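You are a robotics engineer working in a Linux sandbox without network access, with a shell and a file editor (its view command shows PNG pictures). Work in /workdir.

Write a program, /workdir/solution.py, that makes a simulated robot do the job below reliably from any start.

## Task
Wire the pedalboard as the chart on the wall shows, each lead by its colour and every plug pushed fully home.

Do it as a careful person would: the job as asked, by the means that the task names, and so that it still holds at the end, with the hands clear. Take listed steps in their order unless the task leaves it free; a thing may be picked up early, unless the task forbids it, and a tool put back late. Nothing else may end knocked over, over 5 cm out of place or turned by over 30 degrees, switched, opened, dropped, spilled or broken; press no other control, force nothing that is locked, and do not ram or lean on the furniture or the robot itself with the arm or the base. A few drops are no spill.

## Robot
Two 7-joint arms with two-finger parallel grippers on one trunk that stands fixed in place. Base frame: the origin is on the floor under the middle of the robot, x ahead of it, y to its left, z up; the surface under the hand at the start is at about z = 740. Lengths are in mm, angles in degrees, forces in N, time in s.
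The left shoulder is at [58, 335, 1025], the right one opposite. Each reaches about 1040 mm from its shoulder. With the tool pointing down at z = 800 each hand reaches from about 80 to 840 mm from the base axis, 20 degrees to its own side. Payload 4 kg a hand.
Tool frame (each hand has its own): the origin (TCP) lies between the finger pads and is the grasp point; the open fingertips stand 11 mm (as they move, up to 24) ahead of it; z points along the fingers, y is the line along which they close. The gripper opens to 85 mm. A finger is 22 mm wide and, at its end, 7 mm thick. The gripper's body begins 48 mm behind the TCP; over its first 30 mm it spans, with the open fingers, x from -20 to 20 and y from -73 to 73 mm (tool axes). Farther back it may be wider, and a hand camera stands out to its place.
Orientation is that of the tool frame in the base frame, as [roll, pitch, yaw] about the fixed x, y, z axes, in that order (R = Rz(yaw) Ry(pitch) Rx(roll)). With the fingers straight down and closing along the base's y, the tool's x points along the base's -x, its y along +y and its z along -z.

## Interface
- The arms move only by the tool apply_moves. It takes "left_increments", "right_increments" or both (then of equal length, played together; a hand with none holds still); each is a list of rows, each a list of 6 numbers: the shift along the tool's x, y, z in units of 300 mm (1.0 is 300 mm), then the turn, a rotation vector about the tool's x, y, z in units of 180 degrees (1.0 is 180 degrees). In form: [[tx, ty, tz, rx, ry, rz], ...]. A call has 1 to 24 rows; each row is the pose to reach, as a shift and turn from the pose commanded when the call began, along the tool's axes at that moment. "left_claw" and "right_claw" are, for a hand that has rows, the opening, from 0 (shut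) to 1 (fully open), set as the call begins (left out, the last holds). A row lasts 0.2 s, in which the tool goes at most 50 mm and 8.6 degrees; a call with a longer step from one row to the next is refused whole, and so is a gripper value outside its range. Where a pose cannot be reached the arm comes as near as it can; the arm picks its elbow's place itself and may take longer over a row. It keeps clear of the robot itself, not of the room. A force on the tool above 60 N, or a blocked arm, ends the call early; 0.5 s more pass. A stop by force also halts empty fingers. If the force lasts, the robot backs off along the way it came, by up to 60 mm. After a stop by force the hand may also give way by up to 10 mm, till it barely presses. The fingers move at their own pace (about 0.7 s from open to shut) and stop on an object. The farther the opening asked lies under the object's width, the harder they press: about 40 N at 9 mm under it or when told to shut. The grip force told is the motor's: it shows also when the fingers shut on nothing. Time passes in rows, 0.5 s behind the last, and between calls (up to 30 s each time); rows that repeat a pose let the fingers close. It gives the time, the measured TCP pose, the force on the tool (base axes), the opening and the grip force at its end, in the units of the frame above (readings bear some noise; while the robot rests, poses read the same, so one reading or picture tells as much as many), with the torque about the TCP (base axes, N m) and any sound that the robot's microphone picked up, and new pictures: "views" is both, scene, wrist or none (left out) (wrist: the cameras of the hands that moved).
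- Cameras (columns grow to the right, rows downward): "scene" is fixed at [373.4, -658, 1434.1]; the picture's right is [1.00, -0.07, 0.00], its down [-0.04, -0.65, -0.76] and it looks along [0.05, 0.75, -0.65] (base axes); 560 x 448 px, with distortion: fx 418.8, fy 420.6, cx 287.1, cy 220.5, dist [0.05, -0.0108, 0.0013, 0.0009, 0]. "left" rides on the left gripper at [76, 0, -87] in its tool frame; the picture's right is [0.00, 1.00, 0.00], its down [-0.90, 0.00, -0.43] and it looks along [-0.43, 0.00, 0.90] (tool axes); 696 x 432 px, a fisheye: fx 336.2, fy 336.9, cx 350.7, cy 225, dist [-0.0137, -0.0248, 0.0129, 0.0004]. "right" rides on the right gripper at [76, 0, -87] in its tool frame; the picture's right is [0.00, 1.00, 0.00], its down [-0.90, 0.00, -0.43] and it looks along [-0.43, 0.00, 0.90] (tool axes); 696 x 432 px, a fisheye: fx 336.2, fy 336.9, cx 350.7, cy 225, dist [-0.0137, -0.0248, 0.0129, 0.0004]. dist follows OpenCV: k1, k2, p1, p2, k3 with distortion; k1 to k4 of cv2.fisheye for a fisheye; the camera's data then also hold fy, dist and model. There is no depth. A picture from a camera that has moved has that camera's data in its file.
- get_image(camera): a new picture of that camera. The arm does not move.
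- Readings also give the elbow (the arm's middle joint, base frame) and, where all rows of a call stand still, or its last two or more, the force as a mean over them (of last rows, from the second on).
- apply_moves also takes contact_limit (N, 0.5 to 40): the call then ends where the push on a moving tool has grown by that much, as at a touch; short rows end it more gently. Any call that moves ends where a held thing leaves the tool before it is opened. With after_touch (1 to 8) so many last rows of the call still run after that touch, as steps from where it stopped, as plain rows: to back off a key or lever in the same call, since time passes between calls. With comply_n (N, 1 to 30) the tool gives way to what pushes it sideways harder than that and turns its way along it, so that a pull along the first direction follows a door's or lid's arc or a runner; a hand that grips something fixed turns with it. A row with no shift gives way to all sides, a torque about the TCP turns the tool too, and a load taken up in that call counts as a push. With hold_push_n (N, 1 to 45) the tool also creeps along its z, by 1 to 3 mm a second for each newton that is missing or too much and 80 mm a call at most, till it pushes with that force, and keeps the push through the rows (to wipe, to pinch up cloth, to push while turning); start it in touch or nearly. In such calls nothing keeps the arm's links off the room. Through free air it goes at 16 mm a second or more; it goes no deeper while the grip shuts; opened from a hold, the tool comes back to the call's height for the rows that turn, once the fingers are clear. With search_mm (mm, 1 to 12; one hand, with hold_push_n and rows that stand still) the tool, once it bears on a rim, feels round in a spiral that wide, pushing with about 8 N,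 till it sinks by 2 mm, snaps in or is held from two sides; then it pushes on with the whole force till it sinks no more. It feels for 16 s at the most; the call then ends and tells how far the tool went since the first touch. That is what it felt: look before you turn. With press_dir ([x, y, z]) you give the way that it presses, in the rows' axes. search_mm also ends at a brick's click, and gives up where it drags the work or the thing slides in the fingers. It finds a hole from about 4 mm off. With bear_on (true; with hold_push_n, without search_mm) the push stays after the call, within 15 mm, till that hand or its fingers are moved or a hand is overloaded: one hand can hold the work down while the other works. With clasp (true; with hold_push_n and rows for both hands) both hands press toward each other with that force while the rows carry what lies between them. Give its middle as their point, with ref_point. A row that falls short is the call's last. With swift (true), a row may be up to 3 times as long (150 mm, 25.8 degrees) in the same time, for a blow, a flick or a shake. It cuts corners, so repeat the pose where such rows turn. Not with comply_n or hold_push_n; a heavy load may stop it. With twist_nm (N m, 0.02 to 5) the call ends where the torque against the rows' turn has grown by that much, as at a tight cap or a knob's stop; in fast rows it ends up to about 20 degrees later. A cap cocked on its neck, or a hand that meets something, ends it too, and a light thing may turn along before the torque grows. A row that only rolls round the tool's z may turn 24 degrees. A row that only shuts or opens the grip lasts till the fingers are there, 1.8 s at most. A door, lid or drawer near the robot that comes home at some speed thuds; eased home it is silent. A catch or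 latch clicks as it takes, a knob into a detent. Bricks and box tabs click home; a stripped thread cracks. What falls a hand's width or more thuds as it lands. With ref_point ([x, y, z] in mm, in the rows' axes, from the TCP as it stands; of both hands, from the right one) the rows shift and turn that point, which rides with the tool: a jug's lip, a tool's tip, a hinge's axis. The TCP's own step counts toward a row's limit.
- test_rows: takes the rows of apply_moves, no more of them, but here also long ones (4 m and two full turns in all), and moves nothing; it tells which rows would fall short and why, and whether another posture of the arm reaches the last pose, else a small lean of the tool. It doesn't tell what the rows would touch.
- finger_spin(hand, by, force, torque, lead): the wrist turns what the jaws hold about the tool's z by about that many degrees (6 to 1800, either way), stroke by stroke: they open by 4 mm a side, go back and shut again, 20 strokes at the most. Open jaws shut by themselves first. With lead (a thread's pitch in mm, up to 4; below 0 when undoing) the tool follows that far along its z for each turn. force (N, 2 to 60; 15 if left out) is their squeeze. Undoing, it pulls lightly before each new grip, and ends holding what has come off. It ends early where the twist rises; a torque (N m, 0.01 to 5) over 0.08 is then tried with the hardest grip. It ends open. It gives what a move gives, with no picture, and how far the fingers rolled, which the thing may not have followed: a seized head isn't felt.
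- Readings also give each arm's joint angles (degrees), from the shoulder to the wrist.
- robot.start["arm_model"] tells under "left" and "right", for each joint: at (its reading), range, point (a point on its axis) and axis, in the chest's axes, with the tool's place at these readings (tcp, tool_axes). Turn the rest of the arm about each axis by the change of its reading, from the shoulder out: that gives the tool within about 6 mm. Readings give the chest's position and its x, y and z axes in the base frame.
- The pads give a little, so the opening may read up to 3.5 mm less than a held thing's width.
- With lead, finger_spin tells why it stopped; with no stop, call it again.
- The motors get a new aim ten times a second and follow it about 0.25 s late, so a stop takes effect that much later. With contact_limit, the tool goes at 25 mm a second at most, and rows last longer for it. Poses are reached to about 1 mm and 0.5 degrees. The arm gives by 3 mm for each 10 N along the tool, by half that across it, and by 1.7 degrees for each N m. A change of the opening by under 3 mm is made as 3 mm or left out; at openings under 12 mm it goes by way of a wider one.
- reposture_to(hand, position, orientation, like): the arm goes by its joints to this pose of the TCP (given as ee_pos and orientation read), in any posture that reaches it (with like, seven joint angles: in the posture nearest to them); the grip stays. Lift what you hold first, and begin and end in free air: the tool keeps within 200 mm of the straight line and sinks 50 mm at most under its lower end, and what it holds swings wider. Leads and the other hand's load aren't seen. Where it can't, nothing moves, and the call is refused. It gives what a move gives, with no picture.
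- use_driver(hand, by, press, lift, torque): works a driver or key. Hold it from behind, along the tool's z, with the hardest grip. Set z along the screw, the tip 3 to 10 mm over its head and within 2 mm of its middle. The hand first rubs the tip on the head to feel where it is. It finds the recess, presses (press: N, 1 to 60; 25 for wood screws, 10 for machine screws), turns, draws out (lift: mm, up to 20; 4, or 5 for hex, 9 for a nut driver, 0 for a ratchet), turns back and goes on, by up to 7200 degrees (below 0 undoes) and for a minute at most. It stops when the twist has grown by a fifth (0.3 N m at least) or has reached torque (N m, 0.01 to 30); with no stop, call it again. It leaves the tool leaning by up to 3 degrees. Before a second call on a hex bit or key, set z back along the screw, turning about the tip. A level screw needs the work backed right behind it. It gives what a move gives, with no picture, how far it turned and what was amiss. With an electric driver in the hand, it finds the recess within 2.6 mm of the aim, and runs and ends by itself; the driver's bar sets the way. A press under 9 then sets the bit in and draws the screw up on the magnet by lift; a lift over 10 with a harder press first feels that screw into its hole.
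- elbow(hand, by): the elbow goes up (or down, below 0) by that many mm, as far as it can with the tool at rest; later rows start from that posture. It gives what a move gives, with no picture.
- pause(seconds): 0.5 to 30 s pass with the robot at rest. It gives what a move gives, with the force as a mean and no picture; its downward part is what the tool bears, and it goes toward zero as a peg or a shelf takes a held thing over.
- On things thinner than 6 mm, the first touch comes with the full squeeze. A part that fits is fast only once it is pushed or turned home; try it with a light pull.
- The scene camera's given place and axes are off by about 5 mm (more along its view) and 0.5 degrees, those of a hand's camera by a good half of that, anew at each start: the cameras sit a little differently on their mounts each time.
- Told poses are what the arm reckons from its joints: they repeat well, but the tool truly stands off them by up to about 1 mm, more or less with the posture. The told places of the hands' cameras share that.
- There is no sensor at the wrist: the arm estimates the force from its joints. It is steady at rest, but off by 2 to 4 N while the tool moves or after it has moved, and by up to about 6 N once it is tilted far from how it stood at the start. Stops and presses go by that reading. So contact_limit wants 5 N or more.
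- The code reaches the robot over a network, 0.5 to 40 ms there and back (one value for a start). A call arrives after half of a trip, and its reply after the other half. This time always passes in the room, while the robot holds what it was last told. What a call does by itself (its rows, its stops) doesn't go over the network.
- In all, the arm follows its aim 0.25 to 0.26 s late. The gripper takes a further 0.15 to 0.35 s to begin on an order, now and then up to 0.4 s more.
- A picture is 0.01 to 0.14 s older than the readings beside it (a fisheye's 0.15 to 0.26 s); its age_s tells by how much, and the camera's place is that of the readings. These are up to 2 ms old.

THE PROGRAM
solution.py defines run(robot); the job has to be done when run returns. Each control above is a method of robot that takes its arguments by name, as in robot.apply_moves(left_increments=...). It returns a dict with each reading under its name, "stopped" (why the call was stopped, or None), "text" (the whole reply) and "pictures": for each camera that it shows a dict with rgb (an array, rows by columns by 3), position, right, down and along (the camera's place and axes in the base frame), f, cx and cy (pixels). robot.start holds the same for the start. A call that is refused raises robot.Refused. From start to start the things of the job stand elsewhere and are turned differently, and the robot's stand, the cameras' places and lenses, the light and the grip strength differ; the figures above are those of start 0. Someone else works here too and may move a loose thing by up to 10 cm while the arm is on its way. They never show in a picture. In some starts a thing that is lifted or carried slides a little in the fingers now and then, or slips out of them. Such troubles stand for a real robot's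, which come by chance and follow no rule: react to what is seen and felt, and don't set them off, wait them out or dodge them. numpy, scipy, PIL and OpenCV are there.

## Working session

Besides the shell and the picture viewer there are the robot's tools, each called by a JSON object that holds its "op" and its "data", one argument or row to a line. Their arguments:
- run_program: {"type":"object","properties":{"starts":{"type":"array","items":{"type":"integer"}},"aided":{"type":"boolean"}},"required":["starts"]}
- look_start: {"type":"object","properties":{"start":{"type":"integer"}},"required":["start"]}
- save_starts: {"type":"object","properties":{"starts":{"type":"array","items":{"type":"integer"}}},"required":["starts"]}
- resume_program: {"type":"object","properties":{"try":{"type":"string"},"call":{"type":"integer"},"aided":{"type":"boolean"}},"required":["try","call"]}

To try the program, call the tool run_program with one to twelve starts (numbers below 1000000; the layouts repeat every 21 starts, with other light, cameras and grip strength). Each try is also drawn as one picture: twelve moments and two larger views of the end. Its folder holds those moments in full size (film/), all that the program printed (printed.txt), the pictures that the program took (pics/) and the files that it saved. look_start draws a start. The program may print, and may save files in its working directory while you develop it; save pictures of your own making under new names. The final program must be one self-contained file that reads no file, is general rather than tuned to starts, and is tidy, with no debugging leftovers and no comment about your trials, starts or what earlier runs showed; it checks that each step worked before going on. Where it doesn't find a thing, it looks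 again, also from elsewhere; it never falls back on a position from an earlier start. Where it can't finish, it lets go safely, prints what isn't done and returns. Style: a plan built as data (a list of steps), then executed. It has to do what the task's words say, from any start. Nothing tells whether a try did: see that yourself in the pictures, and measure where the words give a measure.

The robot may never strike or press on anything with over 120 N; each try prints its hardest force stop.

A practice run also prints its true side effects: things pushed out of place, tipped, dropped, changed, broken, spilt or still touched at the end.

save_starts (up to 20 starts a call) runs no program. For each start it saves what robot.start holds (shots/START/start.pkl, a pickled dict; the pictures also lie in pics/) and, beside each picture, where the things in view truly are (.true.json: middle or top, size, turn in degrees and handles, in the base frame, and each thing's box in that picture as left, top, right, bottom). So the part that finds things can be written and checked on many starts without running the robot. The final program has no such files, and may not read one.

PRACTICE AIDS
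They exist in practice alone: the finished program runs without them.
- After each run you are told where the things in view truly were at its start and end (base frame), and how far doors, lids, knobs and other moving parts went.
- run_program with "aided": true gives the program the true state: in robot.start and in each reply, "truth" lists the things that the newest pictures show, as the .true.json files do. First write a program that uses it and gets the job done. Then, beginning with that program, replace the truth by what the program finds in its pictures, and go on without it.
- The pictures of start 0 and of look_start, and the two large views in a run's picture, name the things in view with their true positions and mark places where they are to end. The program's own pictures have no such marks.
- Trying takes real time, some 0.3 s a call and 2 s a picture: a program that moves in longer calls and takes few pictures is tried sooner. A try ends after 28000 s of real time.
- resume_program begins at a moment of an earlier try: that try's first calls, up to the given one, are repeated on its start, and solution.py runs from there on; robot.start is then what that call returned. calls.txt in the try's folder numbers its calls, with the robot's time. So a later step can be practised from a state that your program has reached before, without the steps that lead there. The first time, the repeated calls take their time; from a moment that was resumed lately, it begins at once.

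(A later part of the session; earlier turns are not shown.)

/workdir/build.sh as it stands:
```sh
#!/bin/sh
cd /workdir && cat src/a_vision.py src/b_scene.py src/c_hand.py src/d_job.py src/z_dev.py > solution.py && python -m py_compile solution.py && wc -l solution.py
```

```bash
cd /workdir && cat src/d_job.py
```

```text
# ---------------------------------------------------------------- the job

# In front of the jacks, to the left, over the table, yaw and tilt.
CALIBRATION_POSES = ((120, 0, 160, 0, 45), (70, 70, 130, 0, 30), (70, -70, 130, 0, 30),
                     (70, 0, 110, 35, 20), (70, 0, 110, -35, 20), (110, 0, 90, 0, 25),
                     (60, 60, 90, 0, 10), (60, -60, 90, 0, 0), (100, 0, 210, 0, 0))
STANDOFF = 26.0         # from the pin's tip to the jack, for the last look
HOME_GAP = 0.0         # from the body of a seated plug to the pedal
SKEW = 28.0             # closing fingers turn a plug straight from this far
FORCE_LIMIT = 34.0
SAG, PITCH_GIVE = 0.05, 0.06    # mm and degrees that the hand gives for each newton of push


@dataclass(frozen=True)
class Hold:
    """How a plug sits between the fingers: its middle ahead of the TCP and under it, and its pin's rise."""
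    plug: Plug
    ahead: float
    under: float
    pitch: float = 0.0

    def pose_for(self, plug):
        """The hand's pose that puts the held plug level in this one's place."""
        pose = Pose(plug.middle, plug.yaw, -self.pitch)
        return pose.shifted(pose.axes @ [self.ahead, 0, -self.under])

    def plug_in(self, hand):
        return self.plug.posed(hand.position + hand.axes @ [-self.ahead, 0, self.under],
                               hand.axes @ -heading(0, self.pitch))

    def seen_in(self, view, hand):
        """The hold as a view from the side shows it; None if the plug doesn't show beside the finger."""
        kind, cell, corner = self.plug.kind, 0.25, np.array([-45.0, -15.0])
        aheads, unders = np.meshgrid(np.arange(corner[0], 65, cell), np.arange(corner[1], 55, cell))
        pixels = view.project(hand.position + np.dstack([-aheads, 0 * aheads, unders]) @ hand.axes.T)
        shows = (np.abs(aheads) > 12.2) | (unders > FINGERTIP + 5)
        coloured = (lookup(view.share(self.plug.colour), pixels) - 0.5) * shows
        light = np.dstack([np.log(lookup(layer, pixels) + 10) for layer in np.moveaxis(view.balanced, 2, 0)])
        steps = np.gradient(cv2.GaussianBlur(light, (0, 0), sigmaX=5, sigmaY=1), cell, axis=0)
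        edges = np.tanh(np.linalg.norm(steps, axis=2) / 0.3) * shows

        sight = (view.position - hand.position) @ hand.axes - [0, 0, self.under]
        half, tail, slant = kind.body / 2, -kind.body / 2 - kind.boot, np.hypot(*sight[1:]) / abs(sight[1])

        def grid(alongs, radii):
            return np.add.outer(alongs, 1j * slant * np.r_[radii, np.negative(radii)]).ravel()

        boot = np.arange(1.0, kind.boot)
        boot_edges = -half - boot + 1j * slant * (3.6 - 0.1 * boot)
        parts = ((coloured, 0.3, grid(np.arange(0.4 - half, half, 0.8), np.arange(kind.radius - 0.3, 0, -0.6))),
                 (coloured, 0.5, grid(tail - np.array([0.5, 1.3, 2.1]), [0.4, 1.0, 1.6])),
                 (np.maximum(coloured, 0), -0.5, grid(np.r_[tail + boot, half + np.arange(1, 4)], [0.5, 1.5])),
                 (edges, 0.5, grid(half + np.arange(1.5, kind.pin - 2), [kind.pin_radius])),
                 (edges, 0.7, np.r_[boot_edges, boot_edges.conj()]))

        best = np.array([self.ahead, self.under, self.pitch])
        for spans, strides in (((10, 10, 36), (1, 1, 3)), ((1, 1, 3), (0.25, 0.25, 0.5))):
            trials = best + list(product(*(np.arange(-span, span + 0.01, by) for span, by in zip(spans, strides))))
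            score = -np.abs(trials - [self.ahead, self.under, self.pitch]) @ [0.2, 0.2, 0.1]
            for layer, weight, points in parts:
                places = trials[:, :1] + 1j * trials[:, 1:2] + points * np.exp(-1j * np.radians(trials[:, 2:]))
                score += weight * lookup(layer, (np.dstack([places.real, places.imag]) - corner) / cell).sum(axis=1)
            best = trials[score.argmax()]
        trace("score", score.max())
        return Hold(self.plug, *best) if score.max() > 6 else None


class Job:
    def __init__(self, robot):
        self.robot = robot
        self.hands = [Hand(robot, "left"), Hand(robot, "right")]
        self.hand = None
        self.wiring, self.kinds = {}, {}
        self.last_seen = {}     # colour: its loose plugs
        self.approached = set()
        self.seated = set()
        self.blocked = []       # where the fingers have already come down for the present plug
        self.held_for = None    # the jack whose plug is in the hand

    def use(self, hand):
        for other in self.hands:
            if other is not hand:
                other.park()
        self.hand = hand
        return hand

    def hand_for(self, *points, yaw=0.0):
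        """Take the hand that gets to the points most easily, and to a plug that lies at this yaw."""
        def effort(hand):
            stretch = max(hand.stretch(Pose(point)) for point in points)
            skew = abs(wrap(hand.yaw_along(yaw) - yaw))
            return stretch + 2000 * (stretch > hand.REACH) + 10 * skew - 25 * (hand is self.hand)

        return self.use(min(self.hands, key=effort))

    @property
    def board(self):
        return (self.hand or self.hands[0]).board

    # Getting to know the scene.

    def locate_board(self):
        views = [View(self.robot.start["pictures"][hand.side]) for hand in self.hands]
        board = find_board(views)
        for hand, ahead in zip(self.hands * 2, (430, 430, 550, 550)):
            if board is None:
                hand.go(Pose(np.array([ahead, 200.0 * hand.sign, TABLE_Z + 330])), look=True)
                views.append(hand.view())
                board = find_board(views[2:])
        if board is None:
            raise Setback("the pedalboard is not in sight")
        for hand in self.hands:
            hand.board = board

    def calibrate(self, hand):
        self.use(hand)
        middle = np.clip(70 * hand.sign - hand.board.middle[1], -110, 110)
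        views = [hand.look_from(front, middle + left, *rest) for front, left, *rest in CALIBRATION_POSES]
        pictures = [view.picture for view in views]
        result = calibrate(pictures, hand.board)
        if result is None:
            hand.board = find_board(views) or hand.board
            result = calibrate(pictures, hand.board)
        if result is None:
            raise Setback("the jacks don't show clearly")
        hand.mount, hand.board = result

    def read_chart(self):
        hand = self.hand_for(self.board.middle)
        for front, height, tilt in ((30, 280, 75), (110, 270, 80), (0, 250, 85)):
            self.wiring = read_chart(hand.look_from(front, 0, height, tilt=tilt), hand.board)
            if self.wiring:
                self.kinds = {colour: jacks[0].takes for colour, jacks in self.wiring.items()}
                return
        raise Setback("the chart can't be read")

    def note(self, view):
        table = TableMap(view, self.board, self.kinds)
        for colour, plugs in table.plugs.items():
            del plugs[max(self.loose(colour), 1):]
            if sum(plug.likeness > PLAIN for plug in plugs) >= max(self.loose(colour), 1):
                self.last_seen[colour] = plugs
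        return table

    def loose(self, colour):
        return len(set(self.wiring[colour]) - self.seated)

    def survey(self, left, front=110, height=170):
        left = np.clip(left, -230, 230)
        hand = self.hand_for(self.board.at(front, left, height))
        return self.note(hand.look_from(front, left, height, tilt=-10))

    def find_leads(self):
        for left in (-130, 150):
            self.survey(left)

    def find_plug(self, colour, jack):
        """The loose plug that is to go into the jack."""
        known = [self.board.left_of(plug.middle) for plug in self.last_seen.get(colour, [])]
        first = np.mean(known or [jack.offset])
        side = jack.offset - np.mean([each.offset for each in self.wiring[colour]])
        faint = []
        places = ((first,), (first + 70, 170), (first - 70, 70), (-190, 140, 230), (0, 140, 230), (190, 140, 230))
        for looks, place in enumerate(places):
            table = self.survey(*place)
            plain = [plug for plug in table.plugs[colour] if plug.likeness > PLAIN]
            if len(plain) >= self.loose(colour) or plain and looks:
                return max(plain, key=lambda plug: side * self.board.left_of(plug.tail))
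            faint += table.plugs[colour]
            if faint and looks >= 2:
                return max(faint, key=lambda plug: plug.likeness)
        raise Setback(f"no loose {colour} plug is in sight")

    def look_closely(self, plug):
        """Hold the camera over a plug, following it if it has moved. Gives what lies around it."""
        hand = self.hand
        for _ in range(3):
            yaw = hand.yaw_across(plug.yaw) if self.lies_backward(plug) else hand.yaw_along(plug.yaw)
            pose = Pose(plug.grip + 36 * heading(yaw), yaw, -12).at_height(hand.board.table + 104)
            pose = pose.shifted(1.5 * max(hand.stretch(pose) - hand.REACH, 0) * unit(hand.shoulder - pose.position))
            hand.travel(pose, opening=hand.OPEN, look=True)
            table = self.note(hand.view())
            if not table.plugs[plug.colour]:
                break
            expected = plug
            plug = min(table.plugs[plug.colour], key=lambda each: np.linalg.norm(each.middle - expected.middle))
            if np.linalg.norm(plug.middle - expected.middle) < 15 and abs(wrap(plug.yaw - expected.yaw)) < 20:
                return Surroundings(table, plug, [colour for colour in self.wiring if self.loose(colour) < 2])
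        raise Setback(f"the {plug.colour} plug is no longer where it was seen")

    # Taking and laying down.

    def lies_backward(self, plug):
        """Whether the wrist can't turn far enough to take the plug the right way round."""
        return abs(wrap(self.hand.yaw_along(plug.yaw) - plug.yaw)) > SKEW

    def hindrance(self, grasp):
        """A cost for what is in the gripper's way but for the table's clutter: pedals, seated plugs, past bumps."""
        board = self.board
        way = np.linspace(grasp.landing, grasp.point, 6)
        cos, sin = np.abs(heading(grasp.yaw - board.yaw)[:2])
        near_board = board.front_of(way).min() < max(23 * cos + 55 * sin, 12 + 11 * cos + 21 * sin)
        seated = [board.at(front, jack.offset) for jack in self.seated for front in range(0, 56, 5)]
        offsets = np.reshape(seated, (-1, 1, 3)) - way
        under_plug = np.any((np.abs(offsets @ heading(grasp.yaw)) < 24)
                            & (np.abs(offsets @ heading(grasp.yaw + 90)) < 42))
        bumps = sum(np.linalg.norm((point - grasp.landing)[:2]) < 10 for point in self.blocked)
        return 2000 * (near_board or under_plug) + 120 * bumps

    def take(self, grasp, yaw, opening):
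        """Bring the fingers down, slide them to the grasp's point with this opening, and shut them.

        Gives how far over the table they are.
        """
        hand = self.hand
        down, there = (Pose(point, yaw).at_height(hand.board.table + FINGERTIP)
                       for point in (grasp.landing, grasp.point))
        hand.go(down.at_height(hand.position[2]), down.shifted(62 * UP), opening=grasp.opening, rest=2)
        hand.move(down.shifted(-1.2 * UP), stride=5, rest=1, contact_limit=9)
        short = hand.position[2] - down.position[2]
        self.blocked.append(grasp.landing)
        if short > 8:
            raise Setback("the fingers met something on the way down")
        raised = (short + (1 if short > 2.2 else 0.3)) * UP
        if np.linalg.norm(there.position - down.position) > 1.5:
            hand.move(down.shifted(raised), opening=max(opening, grasp.opening), rest=3)
            hand.move(there.shifted(raised), stride=4, contact_limit=12)
        hand.move(there.shifted(raised), opening=0, rest=4)
        if hand.width < 0.6:
            raise Setback("the fingers shut on nothing")
        return raised[2]

    def lay_down(self, pose):
        """Lower what is held to the table at a pose, release it and rise."""
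        hand = self.hand
        down = pose.at_height(hand.board.table + FINGERTIP)
        hand.go(down.at_height(hand.aim.position[2]), stride=15)
        hand.move(down.shifted(0.5 * UP), stride=5, contact_limit=9)
        self.release()

    def release(self):
        hand = self.hand
        self.held_for = None
        hand.move(opening=min(max(hand.width + 8, 14), hand.OPEN), rest=3)
        hand.go(hand.aim.at_height(max(hand.position[2], hand.board.table + 100)), stride=20)

    def draw_back(self, yaw, distance, room):
        """Just clear of the table, draw what is held back from this direction, and so far out from the board."""
        hand, board = self.hand, self.board
        lifted = hand.aim.shifted(7 * UP)
        goal = lifted.position - distance * heading(yaw)
        front = np.clip(board.front_of(goal), room, max(250, board.front_of(lifted.position)))
        goal = board.at(front, np.clip(board.left_of(goal), -270, 250), lifted.position[2] - board.table)
        hand.go(lifted, replace(lifted, position=goal), stride=12)

    def pick_up(self, colour, jack):
        """Take the plug for a jack by its body; if that can't be done well, first draw it clear or turn it."""
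        for drags in range(4):
            plug = self.find_plug(colour, jack)
            hand = self.hand_for(plug.middle, self.board.at(15, jack.offset), yaw=plug.yaw)
            around = self.look_closely(plug)
            plug, kind = around.plug, jack.takes
            backward = self.lies_backward(plug)
            yaw = hand.yaw_across(plug.yaw) if backward else hand.yaw_along(plug.yaw)
            grasp = min(around.grasps(yaw),
                        key=lambda each: each.cost + self.hindrance(each) + each.on_cable * (110 + 60 * drags))
            trace("grasp", "cable" if grasp.on_cable else "body", "cost", grasp.cost, self.hindrance(grasp), "landing",
                  np.array([(grasp.landing - plug.grip) @ heading(plug.yaw + turn) for turn in (0, 90)]), grasp.opening,
                  "plug", plug.middle[:2], plug.yaw, hand.side, backward)
            if grasp.on_cable:
                self.take(grasp, hand.yaw_across(grasp.yaw), grasp.opening)
                trace("took", hand.width)
                self.draw_back(grasp.yaw, 50 + 10 * drags, room=120)
                self.lay_down(hand.aim)
                continue
            raised = self.take(grasp, yaw, 2 * kind.radius + 10 + 0.4 * abs(wrap(yaw - plug.yaw, 180)))
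            trace("took", raised, hand.width)
            if abs(hand.width - 2 * kind.radius + 0.3) > 1 or raised > kind.radius - 2:
                raise Setback("the fingers have not got the plug alone")
            self.draw_back(plug.yaw, (kind.pin + 15) * around.is_covered(), room=kind.grip + kind.pin + 30)
            if not backward:
                self.held_for = jack
                return Hold(plug, kind.grip - kind.body / 2, FINGERTIP - kind.radius + raised - 0.3)
            hand.go(hand.aim.shifted(45 * UP))
            self.lay_down(Pose(self.board.at(115, self.board.left_of(plug.middle)), 180.0 * hand.sign))
        raise Setback(f"the {colour} plug can't be drawn clear")

    # Plugging in.

    def side_view(self, jack):
        """The other hand looks across at the plug that is held before a jack. None if it can't get there."""
        helper = next(hand for hand in self.hands if hand is not self.hand)
        front = self.board.front_of(self.hand.position)
        pose = Pose(helper.board.at(front - 76, jack.offset + 105 * helper.sign, 115), self.board.yaw,
                    roll=-48 * helper.sign)
        try:
            helper.travel(pose, height=150 if helper.parked else 115, opening=14, look=True)
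        except Setback as trouble:
            trace("no side view", trouble, helper.position - pose.position)
            return None
        return helper.view_of(self.hand)

    def line_up(self, hold, jack):
        """Bring the plug before its jack and see how it sits now. Gives the hold and the jack's place."""
        hand, board = self.hand, self.board
        before = hold.pose_for(plug_at(board, hold.plug.colour, jack, jack.takes.pin + STANDOFF))
        if np.linalg.norm(hand.position - before.position) > 70:
            hand.travel(before, height=82, stride=22, look=True)
        else:
            hand.go(before, stride=10, look=True)
        if hand.width < 2 * jack.takes.radius - 2:
            raise Setback("the plug slipped out of the fingers")
        own, beside = hand.view(), self.side_view(jack)
        new = beside and hold.seen_in(beside, hand)
        seen = fit_plug(own, (new or hold).plug_in(hand), [3, 1, 0.1, 0.3, 0.1])
        if new is None:
            new = replace(hold, ahead=(hand.position - seen.middle) @ hand.axes[:, 0])
        hole = find_jacks(own, board, 4, [jack]).get(jack)
        aside = 0.0 if hole is None else board.left_of(hole) - board.left_of(seen.middle)
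        trace("lineup", np.array([hold.ahead, hold.under, hold.pitch]), "->", np.array([new.ahead, new.under, new.pitch]),
              "aside", aside, "centre", (new.plug_in(hand).tip + new.plug_in(hand).tail) / 2 - hand.position,
              "hole", None if hole is None else hole - board.at(0, jack.offset))
        if abs(new.pitch) > 20 or new.under > FINGERTIP - 2:
            raise Setback("the plug sits badly in the fingers")
        return new, np.clip(aside, -2.5, 2.5) * board.left

    def push(self, home, gap, kind):
        """Push the plug along the jack, from this gap on, till it bears hard. Tells whether it is home."""
        hand, inward = self.hand, self.board.inward
        idle = hand.force @ inward
        aim, force, snapped, seated = gap, 0.0, False, False
        while force < FORCE_LIMIT and aim > -24 and not seated:
            aim -= 12 if aim > kind.pin else 4
            pose = replace(home.shifted(SAG * force * UP - aim * inward), tilt=home.tilt + PITCH_GIVE * force)
            if not hand.move(pose, stride=2.5, rest=1):
                break
            before, gap = gap, (home.position - hand.position) @ inward
            force = max(idle - hand.force @ inward, 0)
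            snapped |= "snap" in str(hand.reading.get("heard"))
            trace("  push", round(aim, 1), "gap", round(gap, 1), "F", round(force, 1), hand.reading.get("heard") or "",
                  (hand.position - home.position)[1:])
            if force > 16 and gap > kind.catch:
                break
            seated = before - gap < 0.7 and (force > 15 if snapped else force > 24 and abs(gap - HOME_GAP) < 1)
        hand.move(home.shifted(-(gap + 0.5) * inward), stride=5)
        return seated or snapped

    def insert(self, hold, jack):
        hand, board, pin = self.hand, self.board, jack.takes.pin
        for left, up in ((0, 0), (0, 1.8), (0, -1.8), (1.8, 0), (-1.8, 0)):
            hold, aside = self.line_up(hold, jack)
            home = hold.pose_for(plug_at(board, hold.plug.colour, jack))
            home = home.shifted(aside + left * board.left + (up + 0.5) * UP)
            hand.go(home.shifted(-(pin + 15) * board.inward), home.shifted(-(pin + 4) * board.inward),
                    stride=8, rest=1)
            self.approached.add(jack)
            if self.push(home, pin + 4, jack.takes):
                return self.release()
        raise Setback(f"the plug does not go into {jack.name}")

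    def look_at_jacks(self, left):
        hand = self.hand_for(self.board.at(25, left, 105))
        return hand.look_from(25, left, 105)

    def gap_in(self, view, colour, jack):
        """How far the plug in a jack stands out from home; None if there is none."""
        plug = find_in_jack(view, self.board, colour, jack)
        gap = None if plug is None else self.board.front_of(plug.middle) - jack.takes.body / 2 - HOME_GAP
        trace("gap", jack.name, gap)
        if gap is not None and gap < 2:
            self.seated.add(jack)
        else:
            self.seated.discard(jack)
        return gap

    def push_home(self, colour, jack, gap):
        """Take a plug that sticks part way in its jack, and push it in."""
        hand, board, kind = self.hand, self.board, jack.takes
        hold = Hold(plug_at(board, colour, jack), kind.grip - kind.body / 2, FINGERTIP - kind.radius)
        home = hold.pose_for(hold.plug)
        around = home.shifted(-(gap + HOME_GAP) * board.inward)
        hand.travel(around.shifted(25 * UP), opening=2 * kind.radius + 8)
        if not hand.move(around, stride=5, contact_limit=9):
            raise Setback("the fingers met something on the way down")
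        hand.move(opening=0, rest=4)
        if hand.width > kind.radius:
            self.push(home, gap + HOME_GAP, kind)
        self.release()

    def plug_in(self, colour, jack):
        gap = self.gap_in(self.look_at_jacks(jack.offset), colour, jack) if jack in self.approached else None
        if jack in self.seated:
            return
        if gap is None:
            self.insert(self.pick_up(colour, jack), jack)
        else:
            self.push_home(colour, jack, gap)
        self.blocked.clear()
        self.gap_in(self.look_at_jacks(jack.offset), colour, jack)
        if jack not in self.seated:
            raise Setback(f"the plug is not home in {jack.name}")

    def check_all(self):
        """Look over all jacks of the chart once more. Gives the steps that have to be done again."""
        unchecked = sorted(((colour, jack) for colour, jacks in self.wiring.items() for jack in jacks),
                           key=lambda end: -end[1].offset)
        ends = list(unchecked)
        while unchecked:
            group = [end for end in unchecked if unchecked[0][1].offset - end[1].offset < 160]
            view = self.look_at_jacks(np.mean([jack.offset for _, jack in group]))
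            for end in group:
                self.gap_in(view, *end)
            unchecked = unchecked[len(group):]
        return [self.plug_step(colour, jack) for colour, jack in ends if jack not in self.seated]

    def let_go(self):
        """After a setback: lay down what is held, open the fingers and rise."""
        hand, jack = self.hand, self.held_for
        if hand is None or hand.board is None or hand.position[2] > hand.board.table + 100 and jack is None:
            return
        try:
            if jack is not None and hand.width > CABLE_WIDTH:
                room = max(115 - self.board.front_of(hand.position), 0)
                hand.go(hand.aim.shifted(-room * self.board.inward), stride=10)
                self.lay_down(replace(hand.aim, tilt=0.0))
            else:
                self.release()
        except Setback:
            self.held_for = None
            hand.move(opening=24, rest=3)
            hand.move(hand.aim.shifted(60 * UP), stride=15)

    def withdraw(self):
        for hand in self.hands:
            if hand.board is not None:
                hand.park()

    # The plan.

    def plug_step(self, colour, jack):
        return Step(f"plug the {colour} lead into {jack.name}", self.plug_in, (colour, jack), tries=6)

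    def wiring_steps(self):
        """One step for each plug, in the order that leaves the fewest loose plugs under finished leads."""
        jacks = {colour: sorted(pair, key=lambda jack: jack.offset) for colour, pair in self.wiring.items()}
        lying = {colour: [self.board.left_of(plug.middle) for plug in self.last_seen.get(colour, [])]
                 for colour in jacks}

        def covered(order):
            pairs = [(jacks[done], later) for index, done in enumerate(order) for later in order[index + 1:]]
            under = sum(np.clip(min(left - pair[0].offset, pair[1].offset - left) + 25, 0, 30)
                        for pair, later in pairs for left in lying[later])
            return under + 12 * sum(pair[0].offset > jacks[later][0].offset for pair, later in pairs)

        steps = []
        for colour in min(permutations(jacks), key=covered):
            goes_left = np.mean([jack.offset for jack in jacks[colour]]) > np.mean(lying[colour] or [0])
            steps += [self.plug_step(colour, jack) for jack in jacks[colour][::-1 if goes_left else 1]]
        return steps


@dataclass(frozen=True)
class Step:
    text: str
    action: object
    arguments: tuple = ()
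    tries: int = 2


def execute(job, plan):
    """Do the steps in turn, each till it works or has had its tries. Gives those that didn't work."""
    undone = []
    for step in plan:
        for _ in range(step.tries):
            try:
                trace("STEP", step.text)
                step.action(*step.arguments)
                break
            except (Setback, job.robot.Refused) as trouble:
                print(f"{step.text}: {trouble}")
                trace("SETBACK", trouble)
                job.let_go()
        else:
            undone.append(step)
    return undone


def run(robot):
    job = Job(robot)
    undone = []
    preparation = [*(Step(f"ready the {hand.side} arm", hand.unwind) for hand in job.hands),
                   Step("find the pedalboard", job.locate_board),
                   *(Step(f"calibrate the {hand.side} camera", job.calibrate, (hand,)) for hand in job.hands),
                   Step("read the chart", job.read_chart),
                   Step("find the leads", job.find_leads)]
    for step in preparation:
        undone = undone or execute(job, [step])
    if not undone:
        undone = job.wiring_steps()
        for _ in range(3):
            execute(job, undone)
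            undone = job.check_all()
            if not undone:
                break
    execute(job, [Step("take the hands away", job.withdraw)])
    print("Not done: " + "; ".join(step.text for step in undone) if undone else "The pedalboard is wired.")
```

```bash
cd /workdir && ./build.sh && python -c "import solution" && rm -f log.txt; echo ok
```

```text
1319 solution.py
ok
```

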